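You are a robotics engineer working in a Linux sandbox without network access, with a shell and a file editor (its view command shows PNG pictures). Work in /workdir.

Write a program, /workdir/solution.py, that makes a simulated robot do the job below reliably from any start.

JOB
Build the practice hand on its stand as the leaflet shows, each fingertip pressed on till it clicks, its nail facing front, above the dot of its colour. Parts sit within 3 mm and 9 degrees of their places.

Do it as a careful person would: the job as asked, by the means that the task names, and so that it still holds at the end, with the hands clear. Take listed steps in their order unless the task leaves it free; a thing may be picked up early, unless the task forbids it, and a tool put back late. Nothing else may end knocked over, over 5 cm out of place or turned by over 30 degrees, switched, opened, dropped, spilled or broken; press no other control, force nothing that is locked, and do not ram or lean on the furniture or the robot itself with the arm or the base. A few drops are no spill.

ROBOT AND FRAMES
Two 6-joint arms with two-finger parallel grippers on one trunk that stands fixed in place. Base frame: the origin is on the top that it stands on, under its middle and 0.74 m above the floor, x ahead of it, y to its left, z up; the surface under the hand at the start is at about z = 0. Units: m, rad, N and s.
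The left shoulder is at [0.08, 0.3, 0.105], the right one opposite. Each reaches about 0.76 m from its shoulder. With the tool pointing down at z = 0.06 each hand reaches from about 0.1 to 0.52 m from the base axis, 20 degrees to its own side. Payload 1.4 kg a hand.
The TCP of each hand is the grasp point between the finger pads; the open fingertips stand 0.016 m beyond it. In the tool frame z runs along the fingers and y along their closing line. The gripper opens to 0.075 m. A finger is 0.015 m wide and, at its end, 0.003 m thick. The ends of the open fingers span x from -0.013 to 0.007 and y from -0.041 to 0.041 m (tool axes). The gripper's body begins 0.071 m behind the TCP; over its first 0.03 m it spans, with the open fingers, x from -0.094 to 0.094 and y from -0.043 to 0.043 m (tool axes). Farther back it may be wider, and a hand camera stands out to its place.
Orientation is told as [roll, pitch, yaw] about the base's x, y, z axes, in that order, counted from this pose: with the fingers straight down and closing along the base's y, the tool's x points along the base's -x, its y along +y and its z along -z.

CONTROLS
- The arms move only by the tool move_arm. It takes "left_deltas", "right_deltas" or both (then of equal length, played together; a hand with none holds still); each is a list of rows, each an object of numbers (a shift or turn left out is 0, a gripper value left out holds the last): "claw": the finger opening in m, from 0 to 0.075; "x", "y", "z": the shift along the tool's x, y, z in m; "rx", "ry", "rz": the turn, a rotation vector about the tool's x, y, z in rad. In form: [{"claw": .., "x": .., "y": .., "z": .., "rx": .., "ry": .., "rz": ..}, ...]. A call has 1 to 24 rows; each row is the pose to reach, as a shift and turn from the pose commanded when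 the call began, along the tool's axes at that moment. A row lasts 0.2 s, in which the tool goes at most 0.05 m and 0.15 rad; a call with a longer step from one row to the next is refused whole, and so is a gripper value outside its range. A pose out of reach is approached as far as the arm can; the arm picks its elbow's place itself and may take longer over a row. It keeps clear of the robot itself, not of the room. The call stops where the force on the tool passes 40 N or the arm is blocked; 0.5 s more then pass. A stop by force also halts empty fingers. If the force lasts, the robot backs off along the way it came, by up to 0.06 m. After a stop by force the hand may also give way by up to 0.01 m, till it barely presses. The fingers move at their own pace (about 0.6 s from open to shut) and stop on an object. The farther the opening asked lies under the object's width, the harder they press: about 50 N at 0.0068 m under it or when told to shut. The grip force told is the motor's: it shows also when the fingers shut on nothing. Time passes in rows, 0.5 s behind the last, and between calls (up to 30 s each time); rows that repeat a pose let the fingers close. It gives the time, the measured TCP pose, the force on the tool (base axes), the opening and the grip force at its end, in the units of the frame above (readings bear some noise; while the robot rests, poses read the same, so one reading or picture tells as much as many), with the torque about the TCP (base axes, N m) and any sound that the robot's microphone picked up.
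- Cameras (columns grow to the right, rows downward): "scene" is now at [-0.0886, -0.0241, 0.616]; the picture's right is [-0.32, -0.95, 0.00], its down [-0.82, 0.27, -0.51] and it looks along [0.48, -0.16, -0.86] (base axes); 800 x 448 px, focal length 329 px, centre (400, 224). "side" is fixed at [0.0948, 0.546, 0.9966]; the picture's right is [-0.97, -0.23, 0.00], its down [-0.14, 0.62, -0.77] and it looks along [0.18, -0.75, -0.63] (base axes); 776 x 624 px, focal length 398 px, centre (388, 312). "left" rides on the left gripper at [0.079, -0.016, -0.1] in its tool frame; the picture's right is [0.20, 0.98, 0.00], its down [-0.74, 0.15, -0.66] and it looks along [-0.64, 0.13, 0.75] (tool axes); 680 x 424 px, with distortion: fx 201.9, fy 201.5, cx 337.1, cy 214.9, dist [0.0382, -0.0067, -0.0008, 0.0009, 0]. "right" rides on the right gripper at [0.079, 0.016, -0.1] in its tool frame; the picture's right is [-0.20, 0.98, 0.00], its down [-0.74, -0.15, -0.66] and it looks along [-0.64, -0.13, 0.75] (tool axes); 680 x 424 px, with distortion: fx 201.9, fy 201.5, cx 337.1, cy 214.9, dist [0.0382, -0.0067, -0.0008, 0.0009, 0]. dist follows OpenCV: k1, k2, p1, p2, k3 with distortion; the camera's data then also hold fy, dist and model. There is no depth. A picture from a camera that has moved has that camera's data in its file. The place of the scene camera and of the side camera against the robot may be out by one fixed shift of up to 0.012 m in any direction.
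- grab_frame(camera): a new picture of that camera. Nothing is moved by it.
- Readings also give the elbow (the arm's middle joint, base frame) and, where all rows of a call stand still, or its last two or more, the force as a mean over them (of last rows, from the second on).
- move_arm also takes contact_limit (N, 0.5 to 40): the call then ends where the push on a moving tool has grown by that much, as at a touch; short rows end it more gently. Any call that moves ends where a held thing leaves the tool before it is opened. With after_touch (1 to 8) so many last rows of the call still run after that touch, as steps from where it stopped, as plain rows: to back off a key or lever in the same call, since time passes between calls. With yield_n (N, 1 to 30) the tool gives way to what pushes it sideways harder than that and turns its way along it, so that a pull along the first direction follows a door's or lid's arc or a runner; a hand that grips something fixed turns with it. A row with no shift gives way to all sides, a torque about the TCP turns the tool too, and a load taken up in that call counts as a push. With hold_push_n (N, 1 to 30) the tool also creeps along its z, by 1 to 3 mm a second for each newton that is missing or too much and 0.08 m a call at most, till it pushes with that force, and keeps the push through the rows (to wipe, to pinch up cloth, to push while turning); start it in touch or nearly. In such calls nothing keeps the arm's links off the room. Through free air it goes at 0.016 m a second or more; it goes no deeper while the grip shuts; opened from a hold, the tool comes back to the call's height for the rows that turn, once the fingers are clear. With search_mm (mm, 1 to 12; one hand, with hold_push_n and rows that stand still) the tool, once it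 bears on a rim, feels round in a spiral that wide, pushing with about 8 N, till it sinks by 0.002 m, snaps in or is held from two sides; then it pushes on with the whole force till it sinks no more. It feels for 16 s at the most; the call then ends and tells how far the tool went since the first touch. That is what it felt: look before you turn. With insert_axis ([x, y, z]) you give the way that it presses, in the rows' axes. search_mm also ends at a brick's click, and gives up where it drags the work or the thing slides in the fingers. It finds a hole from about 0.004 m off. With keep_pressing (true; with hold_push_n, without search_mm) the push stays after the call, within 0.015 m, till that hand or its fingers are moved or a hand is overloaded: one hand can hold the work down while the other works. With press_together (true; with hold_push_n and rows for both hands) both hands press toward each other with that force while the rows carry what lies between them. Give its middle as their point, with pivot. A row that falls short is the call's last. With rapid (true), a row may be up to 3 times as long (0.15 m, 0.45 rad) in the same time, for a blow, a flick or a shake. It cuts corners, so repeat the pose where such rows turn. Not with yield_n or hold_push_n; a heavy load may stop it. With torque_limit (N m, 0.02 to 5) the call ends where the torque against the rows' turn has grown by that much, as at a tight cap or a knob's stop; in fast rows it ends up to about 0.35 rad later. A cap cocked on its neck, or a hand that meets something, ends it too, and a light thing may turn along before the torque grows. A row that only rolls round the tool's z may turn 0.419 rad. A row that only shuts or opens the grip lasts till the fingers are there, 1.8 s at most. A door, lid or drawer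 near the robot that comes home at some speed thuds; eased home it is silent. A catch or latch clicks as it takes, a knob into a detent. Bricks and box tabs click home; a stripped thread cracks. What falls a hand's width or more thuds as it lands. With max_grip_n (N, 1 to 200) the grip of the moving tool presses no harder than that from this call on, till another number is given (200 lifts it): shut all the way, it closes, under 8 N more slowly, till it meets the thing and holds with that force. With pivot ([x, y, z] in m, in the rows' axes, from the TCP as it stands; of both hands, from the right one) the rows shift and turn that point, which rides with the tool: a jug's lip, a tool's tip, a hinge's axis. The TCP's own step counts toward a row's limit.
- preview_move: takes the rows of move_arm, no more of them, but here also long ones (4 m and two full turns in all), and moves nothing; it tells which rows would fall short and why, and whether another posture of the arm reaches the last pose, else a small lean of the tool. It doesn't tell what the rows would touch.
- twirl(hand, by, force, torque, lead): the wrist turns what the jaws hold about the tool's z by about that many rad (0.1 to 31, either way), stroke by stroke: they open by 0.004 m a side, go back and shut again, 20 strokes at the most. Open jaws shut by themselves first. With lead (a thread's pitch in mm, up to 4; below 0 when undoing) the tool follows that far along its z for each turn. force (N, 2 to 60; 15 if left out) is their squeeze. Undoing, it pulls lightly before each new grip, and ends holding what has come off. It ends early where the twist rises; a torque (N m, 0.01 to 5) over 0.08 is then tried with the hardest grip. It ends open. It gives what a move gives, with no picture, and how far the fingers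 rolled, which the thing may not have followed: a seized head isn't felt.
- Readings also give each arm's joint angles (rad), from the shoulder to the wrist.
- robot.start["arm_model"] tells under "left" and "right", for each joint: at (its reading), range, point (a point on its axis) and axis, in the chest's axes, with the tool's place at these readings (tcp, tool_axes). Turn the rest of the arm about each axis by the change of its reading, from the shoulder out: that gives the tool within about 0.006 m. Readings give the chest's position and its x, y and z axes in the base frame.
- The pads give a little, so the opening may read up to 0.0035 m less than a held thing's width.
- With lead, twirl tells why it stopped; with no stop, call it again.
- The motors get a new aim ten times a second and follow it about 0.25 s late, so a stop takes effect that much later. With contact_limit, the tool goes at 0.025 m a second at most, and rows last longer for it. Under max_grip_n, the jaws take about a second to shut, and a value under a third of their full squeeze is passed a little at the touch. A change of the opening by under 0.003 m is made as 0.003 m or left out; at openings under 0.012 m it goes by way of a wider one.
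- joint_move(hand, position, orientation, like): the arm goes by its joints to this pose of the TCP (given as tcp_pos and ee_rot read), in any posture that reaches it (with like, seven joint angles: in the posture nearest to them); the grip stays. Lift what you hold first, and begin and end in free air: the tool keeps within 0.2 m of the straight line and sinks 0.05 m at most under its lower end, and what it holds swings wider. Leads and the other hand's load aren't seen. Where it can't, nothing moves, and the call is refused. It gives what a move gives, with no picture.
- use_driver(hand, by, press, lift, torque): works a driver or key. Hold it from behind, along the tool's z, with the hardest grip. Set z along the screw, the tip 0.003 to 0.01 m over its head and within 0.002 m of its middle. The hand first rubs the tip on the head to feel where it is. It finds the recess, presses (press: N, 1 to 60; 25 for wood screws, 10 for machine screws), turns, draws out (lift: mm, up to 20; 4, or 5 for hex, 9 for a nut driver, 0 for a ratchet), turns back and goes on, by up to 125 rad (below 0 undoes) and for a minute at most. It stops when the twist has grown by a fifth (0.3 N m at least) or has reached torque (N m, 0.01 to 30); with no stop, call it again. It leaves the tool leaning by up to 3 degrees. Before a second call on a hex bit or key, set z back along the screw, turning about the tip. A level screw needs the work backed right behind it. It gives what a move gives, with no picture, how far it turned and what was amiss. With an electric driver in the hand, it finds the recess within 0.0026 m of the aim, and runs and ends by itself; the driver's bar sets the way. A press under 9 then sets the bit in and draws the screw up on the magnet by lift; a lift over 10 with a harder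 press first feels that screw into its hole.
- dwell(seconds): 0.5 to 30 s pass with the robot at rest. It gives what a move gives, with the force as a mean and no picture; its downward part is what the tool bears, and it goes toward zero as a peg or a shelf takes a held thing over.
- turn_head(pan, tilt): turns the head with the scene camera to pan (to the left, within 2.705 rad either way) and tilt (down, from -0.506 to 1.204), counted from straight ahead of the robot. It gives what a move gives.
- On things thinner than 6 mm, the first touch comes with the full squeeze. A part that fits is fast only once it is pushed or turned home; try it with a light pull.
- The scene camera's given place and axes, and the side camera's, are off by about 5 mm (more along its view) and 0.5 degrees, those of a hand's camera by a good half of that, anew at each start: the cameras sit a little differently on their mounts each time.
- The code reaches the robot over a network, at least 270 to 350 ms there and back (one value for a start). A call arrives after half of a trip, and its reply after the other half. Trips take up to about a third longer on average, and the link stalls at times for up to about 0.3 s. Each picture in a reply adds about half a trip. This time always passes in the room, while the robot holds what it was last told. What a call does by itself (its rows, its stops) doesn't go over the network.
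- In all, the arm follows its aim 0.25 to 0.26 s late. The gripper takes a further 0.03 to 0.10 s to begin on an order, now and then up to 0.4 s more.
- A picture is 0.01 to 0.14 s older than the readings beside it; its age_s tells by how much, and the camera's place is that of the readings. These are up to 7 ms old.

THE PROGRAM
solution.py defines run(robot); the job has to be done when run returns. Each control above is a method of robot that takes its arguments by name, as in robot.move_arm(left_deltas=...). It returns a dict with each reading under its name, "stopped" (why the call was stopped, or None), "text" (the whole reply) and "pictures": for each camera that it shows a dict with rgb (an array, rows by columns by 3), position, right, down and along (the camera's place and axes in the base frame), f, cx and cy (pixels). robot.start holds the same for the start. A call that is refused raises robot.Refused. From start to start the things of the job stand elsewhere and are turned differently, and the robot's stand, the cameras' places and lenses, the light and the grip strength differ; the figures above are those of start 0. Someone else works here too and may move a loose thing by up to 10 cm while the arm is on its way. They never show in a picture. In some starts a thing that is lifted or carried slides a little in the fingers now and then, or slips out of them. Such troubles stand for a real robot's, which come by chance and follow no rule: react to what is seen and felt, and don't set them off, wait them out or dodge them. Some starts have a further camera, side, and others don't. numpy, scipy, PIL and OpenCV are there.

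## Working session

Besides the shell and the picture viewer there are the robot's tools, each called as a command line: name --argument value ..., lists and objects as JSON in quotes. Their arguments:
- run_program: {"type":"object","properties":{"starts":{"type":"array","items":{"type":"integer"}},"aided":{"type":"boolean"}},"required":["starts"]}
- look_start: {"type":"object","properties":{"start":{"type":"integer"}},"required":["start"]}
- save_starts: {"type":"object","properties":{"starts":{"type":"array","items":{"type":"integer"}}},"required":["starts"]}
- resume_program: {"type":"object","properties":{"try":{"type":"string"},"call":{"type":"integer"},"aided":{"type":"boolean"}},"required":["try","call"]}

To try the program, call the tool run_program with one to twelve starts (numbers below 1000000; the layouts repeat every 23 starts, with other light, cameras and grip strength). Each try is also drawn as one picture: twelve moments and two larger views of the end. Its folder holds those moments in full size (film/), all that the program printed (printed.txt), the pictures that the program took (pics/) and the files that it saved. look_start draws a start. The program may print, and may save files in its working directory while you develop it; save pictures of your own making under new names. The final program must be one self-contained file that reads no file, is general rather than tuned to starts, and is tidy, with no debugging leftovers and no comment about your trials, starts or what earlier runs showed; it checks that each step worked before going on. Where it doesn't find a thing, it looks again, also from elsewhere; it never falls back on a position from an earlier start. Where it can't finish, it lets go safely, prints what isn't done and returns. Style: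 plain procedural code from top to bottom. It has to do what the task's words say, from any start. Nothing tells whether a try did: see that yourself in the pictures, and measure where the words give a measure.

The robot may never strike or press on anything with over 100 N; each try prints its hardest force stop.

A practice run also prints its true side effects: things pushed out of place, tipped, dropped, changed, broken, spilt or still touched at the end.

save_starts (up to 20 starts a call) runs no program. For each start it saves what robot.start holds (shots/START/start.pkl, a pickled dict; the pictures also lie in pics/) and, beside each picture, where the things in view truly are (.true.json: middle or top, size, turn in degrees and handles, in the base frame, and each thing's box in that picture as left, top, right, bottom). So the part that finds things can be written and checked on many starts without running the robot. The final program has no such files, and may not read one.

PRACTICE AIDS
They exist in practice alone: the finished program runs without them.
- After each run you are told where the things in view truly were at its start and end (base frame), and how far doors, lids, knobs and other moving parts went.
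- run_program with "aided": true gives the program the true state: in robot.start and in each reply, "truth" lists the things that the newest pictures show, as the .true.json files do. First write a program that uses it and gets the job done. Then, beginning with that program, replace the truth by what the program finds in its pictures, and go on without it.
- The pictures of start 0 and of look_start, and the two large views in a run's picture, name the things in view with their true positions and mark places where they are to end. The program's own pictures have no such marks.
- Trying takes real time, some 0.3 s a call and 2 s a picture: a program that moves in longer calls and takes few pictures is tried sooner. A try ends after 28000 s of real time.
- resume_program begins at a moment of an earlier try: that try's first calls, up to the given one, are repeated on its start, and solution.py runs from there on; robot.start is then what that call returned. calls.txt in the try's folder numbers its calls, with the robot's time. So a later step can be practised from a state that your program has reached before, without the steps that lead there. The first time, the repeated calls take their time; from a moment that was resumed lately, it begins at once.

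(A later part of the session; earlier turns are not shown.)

```bash
cd /workdir; cat src/g_room.py src/h_move.py src/i_plan.py
```

```text
# ---------------------------------------------------------------- keeping clear of things

def jaw_balls():
    balls = []
    for z in (16, 12, 8, 3, -2, -8, -14, -21, -29, -38, -47, -56, -65):
        back, front, thin, thick = (np.interp(z, JAW[:, 0], JAW[:, k]) for k in range(1, 5))
        for t in np.linspace(0, 1, int((front - back) / (5 if z > -15 else 11)) + 2):
            balls += [(back + t * (front - back), y, z, 0) for y in (0, thin + t * (thick - thin))]
    return np.array(balls) * MM


def string_of_balls(a, b, count):
    return np.linspace(a, b, count) * MM


JAW_BALLS = jaw_balls()
BODY_BALLS = np.vstack([string_of_balls((x, -44, -79, 12), (x, 44, -79, 12), 6) for x in (-86, -66, -46, -26, -6)]
                       + [string_of_balls((-44, 0, -110, 34), (-44, 0, -185, 34), 4), string_of_balls((-88, -25, -98, 13), (-88, 25, -98, 13), 3)])
CAMERA_BALLS = string_of_balls((-15, 0, -135, 8), (65, 16, -120, 8), 6), string_of_balls((88, 17, -113, 24), (0, 0, 0, 0), 1)
LINK_BALLS = {1: np.vstack([string_of_balls((0, 0, 88, 52), (0, 0, 220, 50), 4), np.array([0, 0, 264, 85]) * MM]),
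              2: string_of_balls((-55, 0, 20, 42), (-60, 0, 245, 38), 7),
              3: string_of_balls((-15, 0, 74, 34), (-80, 0, 74, 34), 3)}
NO_LOAD = np.zeros((0, 4))
# The robot stops an arm whose outline would enter one of its own zones; each is given by two ends and a radius (mm).
JAW_OUTLINE = np.vstack([string_of_balls((0, -2, 10, 5), (-55, 16, -42, 0), 4), string_of_balls((-2, 6, -28, 9), (-5, 14, -65, 13), 2)])
BODY_OUTLINE = np.vstack([string_of_balls((-76, y, -64, 19), (-5, y, -65, 13), 3) for y in (-24, 24)]
                         + [string_of_balls((-75, 0, -96, 15), (-45, 0, -180, 30), 4), string_of_balls((-18, 0, -126, 0), (85, 19, -111, 12), 4)])
ARM_ZONES = [((4, -74, 39), (4, 74, 39), 42), ((10, 0, -4), (10, 0, -2), 59), ((11, 0, 19), (-11, 0, 279), 42), ((10, 0, -10), (-100, 0, 200), 90)]
POLE_ZONES = [((3, 0, 0), (3, 0, 28), 55), ((20, 0, 22), (-185, 0, 532), 36)]
SHUNNED = 0.02  # a posture at which an arm was stopped is kept this far off
CELL = 0.02  # the grid of the map of things that are no part of the job


def gripper_balls(hand, gap):
    """Balls (x, y, z, radius) that cover the gripper, in the tool's axes."""
    jaw = JAW_BALLS + [0, gap / 2, 0, 0]
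    return np.vstack([jaw, jaw * [1, -1, 1, 1], BODY_BALLS, np.vstack(CAMERA_BALLS) * [1, -SIDE[hand], 1, 1]])


def balls_at(T, balls):
    places = balls[:, :3] @ np.swapaxes(T[..., :3, :3], -1, -2) + T[..., None, :3, 3]
    return np.concatenate([places, np.broadcast_to(balls[:, 3:], places.shape[:-1] + (1,))], -1)


def arm_balls(foot, q):
    frames = link_frames(foot, q)
    return np.concatenate([balls_at(frames[k], balls) for k, balls in LINK_BALLS.items()], -2)


def distance(lofts, points):
    """How far points lie outside the lofts; below zero inside."""
    nearest = np.full(len(points), np.inf)
    x, y, z = points.T
    for rows in lofts:
        a, b, r, x0, y0 = (np.interp(z, rows[:, 0], rows[:, k]) if np.ptp(rows[:, k]) else rows[0, k] for k in range(1, 6))
        u, v = abs(x - x0) - a + r, abs(y - y0) - b + r
        side = np.hypot(np.maximum(u, 0), np.maximum(v, 0)) + np.minimum(np.maximum(u, v), 0) - r
        end = np.maximum(rows[0, 0] - z, z - rows[-1, 0])
        nearest = np.minimum(nearest, np.hypot(np.maximum(side, 0), np.maximum(end, 0)) + np.minimum(np.maximum(side, end), 0))
    return nearest


def obstacle(shape, T, margin=0.0):
    return dict(lofts=shape['lofts'], middle=carry(T, shape['centre']), radius=shape['radius'], back=inverse(T), margin=margin)


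def clearance(obstacles, balls, enough=0.03):
    """For each set of balls (sets, balls, 4) the least room to the obstacles, up to what is enough."""
    room = np.full(len(balls), enough)
    middle = balls[..., :3].mean(1)
    radius = (norm(balls[..., :3] - middle[:, None]) + balls[..., 3]).max(1)
    for thing in obstacles:
        reach = thing['radius'] + thing['margin'] + enough
        near = np.flatnonzero(norm(middle - thing['middle']) < radius + reach)
        row, column = np.nonzero(((balls[near, :, :3] - thing['middle']) ** 2).sum(-1) < (balls[near, :, 3] + reach) ** 2)
        if len(row):
            close = balls[near[row], column]
            np.minimum.at(room, near[row], distance(thing['lofts'], carry(thing['back'], close[:, :3])) - close[:, 3] - thing['margin'])
    return room


def post(x, y, low, high, radius):
    """An upright cylinder as an obstacle."""
    half = (high - low) / 2
    lofts = [loft([(-half, radius, radius, radius), (half, radius, radius, radius)])]
    return obstacle(dict(lofts=lofts, centre=np.zeros(3), radius=np.hypot(half, radius)), shift(x, y, low + half))


def rides_on(job, name, carrier):
    while name not in (carrier, None, *HANDS):
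        name = job['things'][name]['on']
    return name == carrier


def surroundings(job, hand, without=()):
    """The things that an arm has to keep clear of."""
    return job['room'] + [obstacle(SHAPES[name], where(job, name), 0.008 * (name == 'leaflet')) for name in known(job)
                          if name not in without and not rides_on(job, name, hand)]


def load_of(job, hand):
    """Points on the part that a hand holds, as balls in the tool's axes."""
    name = job['arms'][hand]['holds']
    if name is None:
        return NO_LOAD
    bulk = SHAPES[name]['bulk']
    _, keep = np.unique(np.rint(bulk / 0.005), axis=0, return_index=True)
    return np.c_[carry(job['things'][name]['pose'], bulk[keep]), np.zeros(len(keep))]


def zone_room(balls, T, zone):
    """The least room of each set of balls to a zone that lies at T."""
    a, b = (T[..., None, :3, :3] @ (np.array(end) * MM) + T[..., None, :3, 3] for end in zone[:2])
    along = np.clip(((balls[..., :3] - a) * (b - a)).sum(-1) / norm(b - a) ** 2, 0, 1)
    return (norm(balls[..., :3] - a - along[..., None] * (b - a)) - balls[..., 3]).min(-1) - zone[2] * MM


def room_in_robot(hand, read, gap, load):
    """The room that an arm has to the robot's own zones while the other one is parked; the last centimetre counts for little."""
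    own, other = link_frames(FOOT[hand], read), link_frames(FOOT[OTHER[hand]], PARKED[OTHER[hand]])
    jaw = JAW_OUTLINE + [0, gap / 2, 0, 0]
    tool = balls_at(own[-1], np.vstack([jaw, jaw * [1, -1, 1, 1], BODY_OUTLINE * [1, -SIDE[hand], 1, 1], load[::12]]))
    arm = np.concatenate([tool, arm_balls(FOOT[hand], read)], -2)
    rooms = [zone_room(tool, T, zone) for T, zone in zip([FOOT[hand], *own[:2]], ARM_ZONES)]
    rooms += [zone_room(arm, T, zone) for T, zone in zip([FOOT[OTHER[hand]], *other[:3], np.eye(4), np.eye(4)], ARM_ZONES + POLE_ZONES)]
    return np.maximum(np.min(rooms, 0) - 0.007, np.min(rooms, 0) / 4)


def ease_at(job, hand, q):
    """How far the joints are from the ends of their ranges."""
    read = q - misreading(job['arms'][hand])
    return np.nan_to_num(np.minimum(read - LOWEST, HIGHEST - read).min(-1))


def room_for(job, hand, q, gap, load, obstacles, enough=0.03):
    """The room that an arm has at joint angles q (n, 6), with this opening and load; -1 out of range."""
    room, ease, read = np.full(len(q), -1.0), ease_at(job, hand, q), q - misreading(job['arms'][hand])
    fine, foot, balls = np.flatnonzero(ease > 0.005), foot_of(job, hand), np.vstack([gripper_balls(hand, gap), load])
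    for k in range(0, len(fine), 200):
        rows = fine[k:k + 200]
        tool = forward(foot, q[rows])
        sets = balls_at(tool, balls), arm_balls(foot, q[rows])
        above_table = [(b[..., 2] - b[..., 3] - sample(job['clutter'], b[..., :2] / CELL + 50)).min(1) for b in sets]
        wrist = carry(inverse(foot), (tool @ inverse(TCP))[:, :3, 3])
        off_axis = wrist[:, 0] * np.cos(q[rows, 0]) + wrist[:, 1] * np.sin(q[rows, 0]) - 0.045
        refused = [norm((read[rows] - each) * JOINT_REACH) - SHUNNED for each in job['arms'][hand]['refused']]
        around = [clearance(obstacles, b, enough) for b in sets] + [room_in_robot(hand, read[rows], gap, load)]
        room[rows] = np.min([*around, *above_table, off_axis, 0.9 * ease[rows], *refused], 0)
    return room


# ---------------------------------------------------------------- moving
# A joint stays behind its aim by its friction, so each aim is set ahead by the lag last seen in that direction.

PLAY = np.array([8, 19, 18, 21, 21, 13]) * 0.001
SHOULDER = np.eye(6)[1]
ROW_KEYS = ('x', 'y', 'z', 'rx', 'ry', 'rz')
JOINT_SETS = [np.flatnonzero(k >> np.arange(6) & 1) for k in range(64)]


def require(condition, trouble):
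    if not condition:
        raise RuntimeError(trouble)


def attempt(step, *details):
    """Do a step, and tell whether it worked."""
    try:
        step(*details)
    except Exception as trouble:
        print(f'Trouble in {step.__name__}: {trouble}.')
        return False
    return True


def take_aim(job, hand):
    """Set the arm's aim to where the arm is, so that it is known again."""
    reading, arm = job['reading'], job['arms'][hand]
    arm.update(aim=arm['read'], effort=np.zeros(6))
    try:
        note(job, job['robot'].joint_move(hand=hand, position=list(reading[hand + '_tcp_pos']), orientation=list(reading[hand + '_ee_rot'])))
        arm['aim_known'] = True
    except job['robot'].Refused:
        arm['aim_known'] = False


def send(job, hand, aims, claw=None, **options):
    """Take the arm's aim through these joint angles, with rows added where a step is too long for one."""
    arm, steps = job['arms'][hand], []
    require(np.isfinite(aims).all(), 'a pose is out of reach')
    if not arm['aim_known']:
        take_aim(job, hand)
    aims = [arm['aim'], *np.clip(aims, LOWEST + 0.004, HIGHEST - 0.004)]
    for a, b in zip(aims, aims[1:]):
        step = offset(forward(FOOT[hand], a), forward(FOOT[hand], b))
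        count = int(max(norm(step[:3]) / 0.042, norm(step[3:]) / 0.13, abs(b - a).max() / 0.25)) + 1
        steps += list(np.linspace(a, b, count + 1)[1:])
    for k in range(0, len(steps), 24):
        now = forward(FOOT[hand], arm['aim'])
        rows = [dict(zip(ROW_KEYS, offset(now, T).tolist())) for T in forward(FOOT[hand], np.array(steps[k:k + 24]))]
        rows = rows if claw is None else [dict(row, claw=float(np.clip(claw, 0, 0.075))) for row in rows]
        note(job, job['robot'].move_arm(**{hand + '_deltas': rows}, **options))
        stopped = job['reading']['stopped'] or ('it fell short' if 'short by' in job['reading']['text'] else None)
        arm.update(aim=steps[k:k + 24][-1], aim_known=not stopped)
        if stopped:
            ways = np.array(steps[k:] + steps[-1:]) - arm['read']
            onward = ways[norm(ways[:-1] * JOINT_REACH).argmin() + 1]
            arm['refused'].append(arm['read'] + SHUNNED * onward / norm(onward * JOINT_REACH))
        require(not stopped, f'the move was stopped ({stopped})')


def lag_of(arm, way, q):
    """The lead that joints need to go their way (1 or -1), or to rest midway (0); the shoulder's grows with its load."""
    return arm['lag'].mean(0) + way * np.diff(arm['lag'], axis=0)[0] / 2 * (1 + SHOULDER * (0.095 * abs(loads(q)) - 0.58))


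def sticking(q):
    """How far each joint may stop from where it is sent."""
    return 0.0025 * np.maximum(1, 0.33 * loads(q)[1] * np.array([0, 1, 1, 0, 0, 0]))


def slop_at(q):
    """How far off in height the tool may stop."""
    return sticking(q)[1] * norm(forward(np.eye(4), q)[:2, 3])


def follow(job, hand, path, claw=None, in_free_air=True):
    """Take the links through these angles and leave them at rest."""
    arm, path = job['arms'][hand], np.array(path)
    require(np.isfinite(path).all(), 'a pose is out of reach')
    last, going, way, aims = joints_of(job, hand), np.zeros(6), arm['way'], []
    for q, read in zip(path, path - misreading(arm) - sag(path)):
        moving = (abs(q - last) > 0.0008) | (np.sign(q - last) == going)
        going, last = np.where(moving, np.sign(q - last), going), np.where(moving, q, last)
        way = np.where(going == 0, way, going)
        wanted = read + BACKLASH * way
        aims.append(wanted + lag_of(arm, going, q))
    arm.update(way=way, effort=np.zeros(6))
    send(job, hand, aims + aims[-1:] * 2 + [wanted + lag_of(arm, 0, last)], claw)
    short = np.clip(wanted - arm['read'], -0.008, 0.008) * in_free_air
    arm['lag'] += 0.4 * short * np.array([going < 0, going > 0])
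    arm['lag'] = np.clip(arm['lag'], PLAY * [[-2.0], [0.1]], PLAY * [[-0.1], [2.0]])


def straight(job, hand, T, step=0.006):
    """Joint angles that take the tool from where it is to T in a straight line."""
    now = where(job, hand)
    way, about = T[:3, 3] - now[:3, 3], offset(now, T)[3:]
    count = int(max(norm(way) / step, norm(about) / (6 * step))) + 1
    return backward(foot_of(job, hand), np.array([pose(now[:3, :3] @ turn(about * t), now[:3, 3] + way * t) for t in np.arange(1, count + 1) / count]))


def trim(job, hand, riding, goal, allowed, times=4, drift=np.zeros(6)):
    """Bring a pose that rides on the tool to the goal by turning few joints, since each one stops a little off.
    Where it stands too high, it is counted on to drift by so much for each metre as it comes down."""
    scale = (np.eye(6) + np.outer(drift, np.eye(6)[2])) / allowed[:, None]
    for _ in range(times):
        q, T = joints_of(job, hand), where(job, hand) @ riding
        error, slopes = scale @ offset(T, goal), scale @ joint_slopes(foot_of(job, hand), q, T)
        best, least, scatter = np.zeros(6), error @ error - 1, ((0.7 * sticking(q) * slopes) ** 2).sum(0)
        for joints in JOINT_SETS[1:]:
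            change = np.zeros(6)
            change[joints] = np.linalg.lstsq(slopes[:, joints], error, rcond=None)[0]
            left = norm(error - slopes @ change) ** 2 + scatter[joints].sum() + (norm(change) / 0.05) ** 2
            if left < least:
                best, least = change, left
        if not best.any():
            return
        follow(job, hand, [q + best])


def bear(job, hand, riding, steps):
    """Push with a point that rides on the tool: each step is a pose for it and a force and torque in its axes."""
    arm, foot, aims = job['arms'][hand], foot_of(job, hand), []
    for T, wrench in steps:
        q, above = backward(foot, np.array([T, T @ shift(0, 0, 0.004)]) @ inverse(riding))
        require(np.isfinite([q, above]).all(), 'a pose is out of reach')
        arm.update(effort=joint_slopes(foot, q, T).T @ wrench, way=np.sign(q - above))
        aims.append(q - misreading(arm) - sag(q, arm['effort']) + BACKLASH * arm['way'] + lag_of(arm, np.clip((q - above) / 0.003, -1, 1), q) + arm['effort'] / STIFFNESS)
    send(job, hand, aims)


def relax(job, hand):
    """Stop pushing, and leave the links where they are."""
    arm = job['arms'][hand]
    read = arm['read'] + arm['sag'] - sag(arm['read'])
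    arm['effort'] = np.zeros(6)
    send(job, hand, [read + lag_of(arm, 0, read)] * 2)


# ---------------------------------------------------------------- finding ways

FREE = 0.022
JOINT_REACH = np.array([0.45, 0.45, 0.4, 0.27, 0.2, 0.14])
TUCKED = np.array([-0.6, 1.45, 1.45, 0, 0])


def between(a, b, step=0.012):
    return np.linspace(a, b, int(norm((b - a) * JOINT_REACH) / step) + 2)


def way_out(job, hand, q, gap):
    """The way (joint angles, from q on) that leads best from a tight spot into free air, in up to three legs."""
    foot, load, obstacles = foot_of(job, hand), load_of(job, hand), surroundings(job, hand)
    chain, steps, (out, across, _) = q[None], np.arange(0, 0.125, 0.007), turn(EZ * q[0]).T
    for _ in range(3):
        T, best, most = forward(foot, chain[-1]), chain[-1:], -np.inf
        back, side = -T[:3, 2], T[:3, 0]
        for pitch, way in product((0, 2.5, -2.5), (back, EZ + back, EZ, EZ - out, EZ + out, EZ + back - side, EZ + back + side, side, -side)):
            leg = backward(foot, np.array([pose(turn(across * pitch * d) @ T[:3, :3], T[:3, 3] + d * unit(way)) for d in steps]))
            room = room_for(job, hand, leg, gap, load, obstacles, FREE)
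            worst = np.minimum.accumulate(room)
            gain = np.where(worst >= min(0.5 * room[0], room[0] - 0.001), room + 3 * (worst - room[0]) - 0.04 * steps, -np.inf)
            if gain.max() > most + 0.002:
                best, most = leg[:gain.argmax() + 1], gain.max()
            if most > FREE - 0.006:
                return np.vstack([chain, best[1:]])
        chain = np.vstack([chain, best[1:]])
        if len(best) == 1:
            break
    return chain


def find_way(job, hand, start, goal, gap):
    """Corners (joint angles) of a free way from start to goal; None if none is found."""
    foot, random = foot_of(job, hand), job['random']
    load, obstacles = load_of(job, hand), surroundings(job, hand)
    misread = misreading(job['arms'][hand])
    ends = np.clip([start, goal], LOWEST + misread + 0.01, HIGHEST + misread - 0.01)
    slack = room_for(job, hand, ends, gap, load, obstacles)
    slack = np.minimum(0.7 * slack, slack - 0.001)

    def is_free(q):
        need = (slack + 0.12 * norm((q[:, None] - ends) * JOINT_REACH)).min(1)
        return room_for(job, hand, q, gap, load, obstacles) >= np.minimum(need, 0.027)

    def grow(tree, target):
        way = min(tree, key=lambda way: norm((way[-1] - target) * JOINT_REACH))
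        line = between(way[-1], target)
        free = np.cumprod(is_free(line)).sum()
        tree.append(way + [target if free == len(line) else line[max(free - 3, 0)]])
        return free == len(line)

    trees = [[ends[0]]], [[ends[1]]]
    for k in range(300):
        end, tree = ends[k % 2], trees[k % 2]
        if grow(tree, trees[1 - k % 2][-1][-1]):
            corners, way = trees[0][-1] + trees[1][-1][::-1], [ends[0]]
            while corners:
                farthest = next(n for n in range(len(corners))[::-1] if n == 0 or is_free(between(way[-1], corners[n])).all())
                way, corners = way + [corners[farthest]], corners[farthest + 1:]
            return way
        raised = backward(foot, moved(forward(foot, end), 0.1 * EZ))
        around = raised if k % 6 < 2 and np.isfinite(raised).all() else np.r_[end[0], TUCKED] if k % 6 < 4 else end
        grow(tree, around + (k > 3) * random.uniform(0.1, 0.6) * random.normal([0, -0.4, -0.4, -0.4, 0, 0]))
    return None


def get_clear(job, hand):
    """Leave a tight spot."""
    chain = way_out(job, hand, joints_of(job, hand), job['arms'][hand]['gap'])
    if len(chain) > 1:
        follow(job, hand, chain[1:])


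def is_parked(job, hand):
    return abs(joints_of(job, hand) - PARKED[hand]).max() < 0.15


def park(job, hand):
    if not is_parked(job, hand):
        go_to(job, hand, PARKED[hand])


def travel(job, hand, goal, claw=None):
    park(job, OTHER[hand])
    go_to(job, hand, goal, claw)


def go_to(job, hand, goal, claw=None):
    """Take the arm to the goal (joint angles) through free air."""
    get_clear(job, hand)
    corners = find_way(job, hand, joints_of(job, hand), goal, max(job['arms'][hand]['gap'], claw or 0))
    require(corners is not None, 'there is no free way')
    follow(job, hand, [q for a, b in zip(corners, corners[1:]) for q in [*between(a, b, 0.045)[1:], b]], claw)


def come_near(job, hand, T, gap, claw=None):
    """Travel to the free air nearest to a tool pose; gives the rest of the way, counted from that pose's joint angles."""
    chain = way_out(job, hand, backward(foot_of(job, hand), T), gap)
    travel(job, hand, chain[-1], claw)
    return chain[::-1] - chain[0]
```

```bash
cd /workdir; cat src/i_regrip.py
```

```text
# ---------------------------------------------------------------- choosing grips

BACK_OFF = 0.022
SLACK, LEEWAY = 0.003, 0.0014
END_ON = -40  # at this tilt of the tool its camera looks along a held part, and cannot tell how that leans


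def peg_length(name):
    return abs(peg_of(name)[2]) * MM


def half_width(name, z, around):
    """Half the width of a part at height z (mm), along a line turned from front-to-back."""
    rows = SHAPES[name]['lofts'][0 if z >= 0 else -1] / MM
    a, b, r = (np.interp(z, rows[:, 0], rows[:, k]) for k in (1, 2, 3))
    return (a - r) * abs(np.sin(around * DEG)) + (b - r) * abs(np.cos(around * DEG)) + r


def grip_spots(name):
    """Where a part can be held: height (mm), turn of the closing line from front-to-back (degrees), depth in the jaws (mm), cost."""
    if name == 'wrist':
        return [(z, around, depth, 0.5 * (around > 0) + 0.5 * (around % 90 > 0)) for z in (32, 22) for around in (0, 60, 75, 90, 105, 120) for depth in (1, 8)]
    if name == 'palm':
        by_faces = [(z, 0, depth, cost) for z, cost in ((73, 0.3), (68, 0), (52, 0.1), (36, 0.4)) for depth in (1, 8)]
        by_tenon = [(-12.5, around, depth, 0) for around in (0, 90) for depth in (4, 8)]
        return by_faces + by_tenon + [(0, around, depth, 6) for around in (80, 85, 90, 95, 100) for depth in (9, 13)]
    if name in FINGERS:
        length = FINGERS[name][0]
        spots = [(length - 7, 9, 0.3), (length - 13, 6, 0.1), (0.6 * length, 2, 0), (0.6 * length, 11, 0.4)]
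    else:
        spots = [(11, 7, 0), (13, 10, 0.2), (11, 12.5, 0.6)]
    return [(z, around, depth, cost) for z, depth, cost in spots for around in range(-75, 91, 15)]


def skew_of(tools):
    """How far the jaws close askew on a part's oval, which may turn it: from 0 to 1."""
    return 2 * abs(tools[..., 0, 1] * tools[..., 1, 1])


def grips_on(name):
    """Tool poses in a part's axes that hold it, with the width between the jaws and a cost for each."""
    tilts = np.r_[-130:-60:10, -60:61:5, 70:131:10]
    leans = np.array([spin(EY, -tilt * DEG) @ pose(POINTING_DOWN) for tilt in tilts])
    tools, widths, costs, part = [], [], [], [obstacle(SHAPES[name], np.eye(4))]
    for z, around, depth, cost in grip_spots(name):
        width = round(4 * half_width(name, z, around)) / 2 * MM
        ahead = 0.5 + 0.2 * depth if z else -5.5  # the palm widens above its heel, which only the jaws' front edges can take
        for half_turn in (0, 180):
            each = shift(0, 0, z * MM) @ spin(EZ, (around + half_turn) * DEG) @ leans @ shift(ahead * MM, 0, -depth * MM)
            opened, shut = (clearance(part, balls_at(each, gripper_balls('left', width + more)), 0.01) for more in (0.008, -0.004))
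            fits = (opened > 0.0015) & (shut < 0)
            tools.append(each[fits])
            widths.append(np.full(fits.sum(), width))
            costs.append(cost + 0.6 * skew_of(each[fits]) + ((tilts[fits] - 10) / 60) ** 2 + 1.5 * np.exp(-((tilts[fits] - END_ON) / 20) ** 2))
    return dict(tool=np.concatenate(tools), width=np.concatenate(widths), cost=np.concatenate(costs))


def grip_costs(job, hand, name, grips, place, obstacles=None):
    """What it costs to take or leave a part at a place with each grip; without obstacles, a quick guess."""
    tools, foot = where(job, place['on']) @ place['seat'] @ grips['tool'], foot_of(job, hand)
    rows = np.flatnonzero((tools[:, 2] @ CORNER_BALLS[0].T - CORNER_BALLS[1]).min(1) > 0)
    opening = LEEWAY if place['final'] else SLACK
    stages = [(tools[rows], opening), (tools[rows] @ shift(0, 0, -BACK_OFF), opening), (shift(0, 0, peg_length(name) + 0.012) @ tools[rows], -0.001)]
    angles = np.array([backward(foot, T) for T, _ in stages])
    frames = link_frames(foot, angles[0])
    pressed = place['final'] and name in TIPS
    effort = torques(frames, frames[-1][:, :3, 3], -25 * EZ * pressed)
    ease = ease_at(job, hand, np.vstack([angles, [angles[0] + effort / STIFFNESS]])).min(0)
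    room = np.where(ease > 0.05, 0.012, -1.0)
    if obstacles is not None:
        for q, opening in zip([*angles, angles[:2].mean(0)], [opening, opening, -0.001, opening]):
            for width in np.unique(grips['width']):
                some = np.flatnonzero((room > 0.0006) & (grips['width'][rows] == width))
                room[some] = np.minimum(room[some], room_for(job, hand, q[some], width + 2 * opening, NO_LOAD, obstacles, 0.012))
    costs = np.full(len(tools), np.inf, np.float32)
    cost = 0.002 / np.maximum(room, 0.0006) + 0.04 / np.maximum(ease, 0.05) + 0.6 * (obstacles is None)
    cost += 0.3 * norm(effort[:, 3:]) + 5 * pressed * skew_of(grips['tool'][rows]) + 2.5 * place['socket'] * np.maximum(1.2 - angles[0, :, 2], 0)
    cost += 7 * (name == 'wrist' and place['socket']) * abs(grips['tool'][rows, 0, 1])
    costs[rows] = np.where(room > 0.0006, cost, np.inf)
    return costs


CORNER_BALLS = np.array([(5, 0, 16, 1000), (-94, 0, -49, 1000), (88, 0, -113, 1000), (-44, 50, -79, 1000), (-44, -50, -79, 1000)]) * MM, np.array([0, 0, 24, 12, 12]) * MM


# ---------------------------------------------------------------- planning the way of a part

def ground_at(job, place):
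    """The height of what a loose part would rest on there."""
    tops = [PLATES[name] * MM for name in known(job) if name in ('stand', *HOLDERS)
            and distance(SHAPES[name]['lofts'][:1], carry(inverse(where(job, name)), place[None]) * [1, 1, 0] - 0.005 * EZ) < 0]
    if job['placed'] == {'wrist'} and 'wrist' in known(job):
        top = (where(job, 'wrist') @ SEATS['palm'][1])[:3, 3]
        tops += [top[2]] * int(norm(place - top) < 0.075 and place[2] > top[2] - 0.015)
    return max(tops, default=0.0)


def height_of(job, name, T):
    """How far a part at pose T is above what it would rest on."""
    points = carry(T, SHAPES[name]['hull'])
    lowest = points[points[:, 2].argmin()]
    return lowest[2] - ground_at(job, lowest)


def is_upright(name, T):
    return T[2, 2] > np.cos((3 if name == 'wrist' else 14) * DEG)


def free_spots(job, name, base, span):
    """Random spots, on the holders or between what stands on the table, that are level within one radius and free within another."""
    random, plates = job['random'], [where(job, plate) for plate in ('stand', *HOLDERS)]
    spots = [carry(T, random.uniform(-1, 1, (15, 3)) * [0.1 - base, 0.12 - base, 0]) for T in plates[1:]]
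    spots += [random.dirichlet([0.4] * 6, 40) @ [T[:3, 3] for T in (*plates, where(job, 'leaflet'), *FOOT.values())]]
    stores = np.array([(where(job, on) @ T)[:3, 3] for on, T in STORES.values()])
    things = surroundings(job, 'left', [name, *HOLDERS]) + [post(*T[:2, 3], 0, 0.1, 0.1) for T in (np.eye(4), *FOOT.values())]
    for spot in np.vstack(spots):
        grounds = {ground_at(job, spot + base * turn(EZ * angle)[0]) for angle in np.arange(8) * np.pi / 4}
        spot = np.r_[spot[:2], max(grounds)]
        room = min(norm(stores - spot).min() - base - 0.008, clearance(things, np.r_[spot, span][None, None])[0])
        if len(grounds) == 1 and room > 0.005 and sample(job['clutter'], spot[None, :2] / CELL + 50)[0] < 0.002:
            yield spot


def resting_places(job, name, rested):
    """Some places where a part can be left to be taken anew: in its socket on the holder, standing, or lying as it once rested.
    The palm can also lie across the top of the wrist, which is high enough for a jaw to get under it."""
    places = [dict(on=STORES[name][0], seat=STORES[name][1] @ spin(EZ, half), socket=True, cost=3) for half in (0, np.pi) if name not in TIPS]
    for yaw, face in product((np.arange(12) + job['random'].random()) * 30 * DEG, (-1, 1) * (name == 'palm')):
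        seat = SEATS[name][1] @ spin(EZ, yaw) @ spin(EX, face * 92 * DEG) @ shift(-4 * MM, face * 15.7 * MM, -38 * MM)
        places.append(dict(on='wrist', seat=seat, socket=False, cost=3))
    attitudes = [(np.eye(3), 2 if name in TIPS else 2.5 if name == 'wrist' else 6)]
    attitudes += [(rested[:3, :3], 2.5)] * int(abs(rested[2, 2]) < 0.2)
    for R, cost in attitudes:
        outline = SHAPES[name]['hull'] @ R.T
        low = outline[outline[:, 2] < outline[:, 2].min() + 0.015]
        middle = np.r_[low[:, :2].min(0) / 2 + low[:, :2].max(0) / 2, low[:, 2].min()]
        for spot in free_spots(job, name, *(norm((points - middle)[:, :2]).max() + 0.008 for points in (low, outline))):
            seats = [shift(*spot) @ spin(EZ, yaw) @ pose(R, -middle) for yaw in (np.arange(6) + job['random'].random()) * 60 * DEG]
            places += [dict(on=None, seat=seat, socket=False, cost=cost + 0.5 * (spot[2] == 0)) for seat in seats]
    return [dict(place, final=False) for place in places]


def cheapest_chain(costs, grip_cost, place_cost, goals):
    """The cheapest way from the first place to a goal in at most three moves, as (cost, [(from, grip, to), ...])."""
    best, chains = np.float32([0] + [np.inf] * (len(costs) - 1)), [[]] * len(costs)
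    for _ in range(3):
        taking = best[:, None] + costs
        source = taking.argmin(0)
        leaving = taking.min(0) + grip_cost + costs + place_cost[:, None]
        grip = leaving.argmin(1)
        better = leaving.min(1) < best
        chains = [chains[source[grip[k]]] + [(source[grip[k]], grip[k], k)] if better[k] else chains[k] for k in range(len(costs))]
        best = np.minimum(best, leaving.min(1))
    goal = min(goals, key=lambda k: best[k])
    return best[goal], chains[goal]


def plan_moves(job, name):
    """The moves (hand, grip, place) that bring a part to its seat; empty if there are none."""
    grips, (on, seat) = grips_on(name), SEATS[name]
    count = len(grips['cost'])
    for T in [T for part, T in job['tried'] if part == name]:
        grips['cost'] += 1.0 * (np.einsum('nij,ij->n', grips['tool'][:, :3, :3], T[:3, :3]) > 1 + 2 * np.cos(12 * DEG))
    places = [dict(on=None, seat=where(job, name), socket=False, final=False, cost=0)]
    places += [dict(on=on, seat=T, socket=True, final=True, cost=0) for T in alike(name, seat)]
    goals, obstacles = range(1, len(places)), [surroundings(job, hand, [name]) for hand in HANDS]
    costs, checked = np.zeros((0, 2 * count), np.float32), set()
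    for limit in (5.5, 11, 17, np.inf, np.inf, np.inf):
        costs = np.vstack([costs] + [np.concatenate([grip_costs(job, hand, name, grips, place) for hand in HANDS]) for place in places[len(costs):]])
        while True:
            cost, chain = cheapest_chain(costs, np.float32(np.tile(grips['cost'], 2)), np.float32([place['cost'] for place in places]), goals)
            doubtful = {(k, grip // count) for a, grip, b in chain for k in (a, b)} - checked
            if not doubtful:
                break
            for k, side in doubtful:
                costs[k, side * count:][:count] = grip_costs(job, HANDS[side], name, grips, places[k], obstacles[side])
            checked |= doubtful
        if cost < limit:
            return [(HANDS[grip // count], {key: value[grip % count] for key, value in grips.items()}, dict(places[b], total=cost)) for _, grip, b in chain]
        places += resting_places(job, name, places[0]['seat'])
    return []
```

```bash
cd /workdir; cat src/k_hands.py
```

```text
# ---------------------------------------------------------------- taking a part

def in_jaws(job, hand, name, spread):
    """Let a held part have moved in the jaws, by millimetres and milliradians in the tool's axes."""
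    stir(job, name, where(job, hand), np.array(spread) * MM)


def make_sure(job, hand, name):
    """Look, and make sure that a thing is where it is taken to be, or at least near by."""
    view, root = look(job, hand), name
    while job['things'][root]['on'] is not None:
        root = job['things'][root]['on']
    spread = doubt(5, 3, 0.05, 0.1) if root in PLATES else doubt(3, 12, 0.5, 0.2)
    if support(view, root) < 0.45 and search_near(job, view, root, shift(*where(job, root)[:3, 3]), spread):
        view = look(job, hand)
    require(min(support(view, root), support(view, name) + 0.1) > 0.25, f'the {name} is not where it was')


def check_hold(job, hand, name):
    """Look, and make sure that a part is still in the jaws; find it anew if it has slid in them."""
    view, arm = look(job, hand), job['arms'][hand]
    require(arm['gap'] > 0.008, f'the {name} has left the jaws')
    if support(view, name) < max(0.35, 0.87 * arm['support']) and search_near(job, view, name, where(job, hand), SLIDE):
        view = look(job, hand)
    if support(view, name) < 0.6 * arm['support'] and search_near(job, view, name, where(job, hand), [2, 1, 2, 1, 5, 1] * SLIDE):
        view = look(job, hand)
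    arm['support'] = support(view, name)


SLIDE = np.array([4, 0.1, 4, 8, 70, 8]) * MM


def opening_for(job, hand, name, tool, width, least):
    """The opening with which the jaws best come to a part, or leave it: as wide as what stands around allows."""
    q = backward(foot_of(job, hand), np.array([tool @ shift(0, 0, -back) for back in np.linspace(0, BACK_OFF, 4)]))
    slacks, obstacles = np.linspace(least, 0.004 + width / 4, 5), surroundings(job, hand, [name])
    rooms = np.array([room_for(job, hand, q, width + 2 * slack, NO_LOAD, obstacles).min() for slack in slacks])
    return min(width + 2 * slacks[rooms >= np.minimum(slacks, rooms[0] - 0.0003)].max(), 0.075)


def grasp(job, hand, name, grip):
    """Close the jaws on a part."""
    def tool(back):
        return where(job, name) @ grip['tool'] @ shift(0, 0, -back)

    arm, claw = job['arms'][hand], opening_for(job, hand, name, tool(0), grip['width'], SLACK)
    rest = come_near(job, hand, tool(BACK_OFF), claw, claw)
    make_sure(job, hand, name)
    follow(job, hand, backward(foot_of(job, hand), tool(BACK_OFF)) + rest)
    make_sure(job, hand, name)
    trim(job, hand, np.eye(4), tool(BACK_OFF), np.array([1.5, 0.7, 3, 25, 25, 25]) * MM, 2)
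    follow(job, hand, straight(job, hand, tool(0)))
    look(job, hand)
    trim(job, hand, np.eye(4), tool(0), np.array([0.9, 0.6, 1.2, 15, 20, 20]) * MM, 3)
    send(job, hand, [arm['aim']], claw=0, max_grip_n=7)
    send(job, hand, [arm['aim']] * 2, claw=0, max_grip_n=200)
    if abs(arm['gap'] - grip['width']) > 0.005:
        back_away(job, hand, claw)
        require(False, f'the jaws did not close on the {name}')
    thing = job['things'][name]
    arm.update(holds=name, clicks=job['clicks'], grip=grip,
               haven=dict(on=thing['on'], seat=thing['pose'], socket=thing['on'] is not None, final=False, cost=0))
    hand_over(job, name, hand)
    in_jaws(job, hand, name, (0.4, 1.0, 0.4, 25, 15, 25))
    loosen(job, name, doubt(0, 8 * skew_of(grip['tool']) * (name in TIPS), 0))
    arm['support'] = support(look(job, hand), name)


def lift(job, hand, name):
    height = peg_length(name) + 0.006 + 2 * slop_at(joints_of(job, hand))
    follow(job, hand, straight(job, hand, moved(where(job, hand), height * EZ), 0.003))
    in_jaws(job, hand, name, (0.3, 0.3, 0.3, 10, 15, 10))
    check_hold(job, hand, name)


def back_away(job, hand, claw):
    """Open the jaws and draw back."""
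    arm = job['arms'][hand]
    relax(job, hand)
    send(job, hand, [arm['aim']] * 2, claw=claw)
    follow(job, hand, straight(job, hand, where(job, hand) @ shift(0, 0, -BACK_OFF), 0.005))


# ---------------------------------------------------------------- putting a part in its place

def carry_over(job, hand, name, on, seat, depth):
    """Bring the held part to a little above the mouth of a place."""
    gap = job['arms'][hand]['gap']

    def tool(above):
        return shift(0, 0, above) @ where(job, on) @ seat @ inverse(job['things'][name]['pose'])

    height = depth + 0.004 + 2.5 * slop_at(backward(foot_of(job, hand), tool(0)))
    require(np.isfinite(height), f'the place is out of reach as the gripper now holds the {name}')
    rest = come_near(job, hand, tool(height), gap)
    in_jaws(job, hand, name, (0.2, 0.1, 0.2, 4, 6, 4))
    if on is not None:
        make_sure(job, hand, on)
    check_hold(job, hand, name)
    room = room_for(job, hand, backward(foot_of(job, hand), tool(0)[None]), gap, NO_LOAD, surroundings(job, hand))
    require(room > -0.0015, f'there is no room for the gripper as it now holds the {name}')
    follow(job, hand, backward(foot_of(job, hand), tool(height)) + rest)


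def lead_of(name, seat):
    """The point with which a part comes down on a seat, with level axes, in the part's axes."""
    up = seat[2, :3]
    return pose(seat[:3, :3].T, (SHAPES[name]['hull'] @ up).min() * up)


def misfit(job, name, on, seat):
    """How far a part's leading end is from where it ends up, in the axes of what it goes on."""
    return offset(where(job, on) @ seat @ lead_of(name, seat), where(job, name) @ lead_of(name, seat))


def land(job, hand, name, on, seat, depth, play, aside=np.zeros(3)):
    """Hover over a place and lower the part to its mouth by the shoulder alone, which leaves the other joints still.
    Gives the height at which it stops; if that is above the mouth, it has slid down in the jaws."""
    lead, slop = lead_of(name, seat), slop_at(joints_of(job, hand))
    for height in 0.0015 + slop * np.array([2.5, 1.8]):
        look(job, hand)
        goal = shift(*aside) @ where(job, on) @ seat @ lead @ shift(0, 0, depth + height)
        sinking = joint_slopes(foot_of(job, hand), joints_of(job, hand), goal) @ SHOULDER
        lever, allowed = -sinking[2], np.array([play, play, 0.0005 + slop, 0.012, 0.012, 0.02])
        drift = sinking / lever * [1, 1, 0, 1, 1, 1]
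        trim(job, hand, job['things'][name]['pose'] @ lead, nudged(goal, -(height + 0.001) * drift), allowed, drift=drift)
    now = misfit(job, name, on, seat)
    require(norm(now[3:5]) < 4 * DEG and job['arms'][hand]['gap'] > 0.008, f'the {name} is not held level over its place')
    for _ in range(2):
        q, turn_by = joints_of(job, hand), (now[2] - depth) / lever + max(0.004 / lever, 3 * lever / STIFFNESS[1])
        follow(job, hand, np.linspace(q, q + SHOULDER * turn_by, int(abs(turn_by) * lever / 0.004) + 2)[1:], in_free_air=False)
        now = misfit(job, name, on, seat)
        if now[2] < depth + 0.001:
            return now[2]
    slid = max(now[2] - depth - 0.001, 0)
    job['things'][name]['pose'] = inverse(where(job, hand)) @ moved(where(job, name), -slid * EZ)
    stir(job, name, where(job, hand), np.r_[slid, 0, slid, 0, 0, 0] / 3)
    return now[2]


def set_down(job, hand, name, on, seat):
    """Stand or lay the held part on the table or a holder's top."""
    seat = moved(seat, -height_of(job, name, where(job, on) @ seat) * EZ)
    carry_over(job, hand, name, on, seat, 0)
    require(land(job, hand, name, on, seat, 0, 0.002) < 0.006, f'the {name} does not come down')


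def slant_for(name):
    """A plumb push on a tip beside the wrist would tip the hand over: the share of it to add towards the wrist."""
    return -0.26 * (name == 'red tip')


def push(job, hand, name, on, seat, steps):
    """Push a held part down as it is now turned: each step is a height, a downward force, two sideways forces and a twist."""
    lead, slant = lead_of(name, seat), slant_for(name) * (on in FINGERS)
    end = where(job, on) @ seat @ lead @ spin(EZ, misfit(job, name, on, seat)[5])
    bear(job, hand, job['things'][name]['pose'] @ lead,
         [(end @ shift(0, 0, height), np.array([x + slant * down, y, -down, 0, 0, twist])) for height, down, x, y, twist in steps])
    return misfit(job, name, on, seat)


def slide_home(job, hand, name, on, seat):
    """Ease a part from the mouth of its socket down towards its seat, wiggling where it catches; tells whether it is in."""
    now, wiggles, enough = misfit(job, name, on, seat), [1.5, 2.5, 3.5, 5], 0.006 if on in FINGERS else 0.0012
    while now[2] > enough and norm(now[:2]) < 0.004:
        before, low = now[2], max(now[2] - 0.005, -0.002)
        now = push(job, hand, name, on, seat, [((before + low) / 2, 1, 0, 0, 0)] + [(low, 2, 0, 0, 0)] * 2)
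        if now[2] > max(enough, before - 0.0012):
            if not wiggles:
                break
            force, low = wiggles.pop(0), now[2] - 0.003
            rounds = np.repeat([0, 180, 90, 270, 45, 225, 135, 315], 2) * DEG
            wiggle = [(low, 3, force * np.cos(t), force * np.sin(t), 0.1 * force * np.sin(2 * t + 1)) for t in rounds]
            now = push(job, hand, name, on, seat, wiggle + [(low, 3, 0, 0, 0)] * 2)
    return now[2] < max(enough, peg_length(name) / 2) and norm(now[:2]) < 0.004


def insert(job, hand, name, on, seat):
    """Put the held part into its socket, or a tip over its stud; where it misses, try beside that and turned."""
    depth, tries = peg_length(name), np.mgrid[-3:4, -1:2, -3:4].reshape(3, -1).T
    tries = tries[norm(tries * [1, 2.1, 1.05 if name in FINGERS else 2.3]).argsort()]
    notch = min(6.5 * DEG, 0.8 / peg_of(name)[0])
    for k, (ahead, across, twist) in enumerate([tries[0], *tries[:15]]):
        if k % 4 == 0:
            carry_over(job, hand, name, on, seat, depth)
        turned, closing = seat @ spin(EZ, twist * notch), where(job, hand)[:3, 1] * [1, 1, 0]
        aside = 0.0014 * ahead * np.cross(EZ, closing) + 0.0011 * across * closing
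        if land(job, hand, name, on, turned, depth, 0.00035, aside) < depth - 0.0015 and slide_home(job, hand, name, on, turned):
            return
        relax(job, hand)
        shake(job, on)
        in_jaws(job, hand, name, (0.3, 0.1, 0.3, 5, 15, 5))
        above = shift(0, 0, depth + 0.003 + 2.5 * slop_at(joints_of(job, hand)))
        follow(job, hand, straight(job, hand, above @ where(job, on) @ turned @ inverse(job['things'][name]['pose'])))
    require(False, f'the {name} does not go in')


def bring(job, hand, name, place):
    (insert if place['socket'] else set_down)(job, hand, name, place['on'], place['seat'])


def press(job, hand, name):
    """Press a tip on till it clicks, and push back sideways as the hand begins to lean."""
    (on, seat), clicks = SEATS[name], job['arms'][hand]['clicks']
    now, side = misfit(job, name, on, seat), np.zeros(2)
    for force in np.arange(5, 33, 1.5):
        if job['clicks'] == clicks:
            astray = now[:2] + 0.0005 * slant_for(name) * force * EX[:2]
            side = np.clip(side - 250 * astray, -0.25 * force, 0.25 * force)
            now = push(job, hand, name, on, seat, [(now[2] - 0.002, force, *side, 0)] * 3)
    require(job['clicks'] > clicks, f'the {name} does not click')


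def let_go(job, hand, name, place):
    """Leave the held part at its place."""
    arm = job['arms'][hand]
    if place['socket']:
        put(job, name, *(expected_place(job, name) if place['final'] else (place['on'], place['seat'], IN_SOCKET)))
        shake(job, place['on'])
    else:
        hand_over(job, name, None)
        loosen(job, name, doubt(1.5, 4))
        settle(job, name)
    arm['holds'] = None
    back_away(job, hand, opening_for(job, hand, name, where(job, hand), arm['gap'] + 0.0008, LEEWAY if place['final'] else SLACK))
    make_sure(job, hand, name)


def put_aside(job, hand, name):
    """Bring the held part back to where it came from, or else to a free place; gives the place."""
    arm = job['arms'][hand]
    came_from, obstacles = where(job, arm['haven']['on']) @ arm['haven']['seat'], surroundings(job, hand)
    grip = dict(tool=inverse(job['things'][name]['pose'])[None], width=np.array([arm['gap']]))
    places = [arm['haven']] + resting_places(job, name, came_from)
    costs = np.array([place['cost'] + grip_costs(job, hand, name, grip, place, obstacles)[0] for place in places])
    for k in costs.argsort()[:3]:
        if arm['gap'] > 0.008 and np.isfinite(costs[k]) and attempt(bring, job, hand, name, places[k]):
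            return places[k]
    if arm['gap'] > 0.008:
        job['things'][name]['pose'] = inverse(arm['grip']['tool'])
        T = shift(0, 0, 0.004 + peg_length(name) * arm['haven']['socket']) @ came_from @ arm['grip']['tool']
        follow(job, hand, come_near(job, hand, T, arm['gap']) + backward(foot_of(job, hand), T))
    return dict(arm['haven'], socket=False)


def put_back(job, hand):
    """Get rid of a part that has not got home; a tip that has not clicked stays on its stud."""
    arm = job['arms'][hand]
    name, place = arm['holds'], arm['haven']
    if arm['gap'] > 0.008 and not place['final']:
        attempt(lift, job, hand, name)
        place = put_aside(job, hand, name)
    if arm['gap'] > 0.008:
        attempt(let_go, job, hand, name, place)
    else:
        forget(job, name)
        arm['holds'] = None
```

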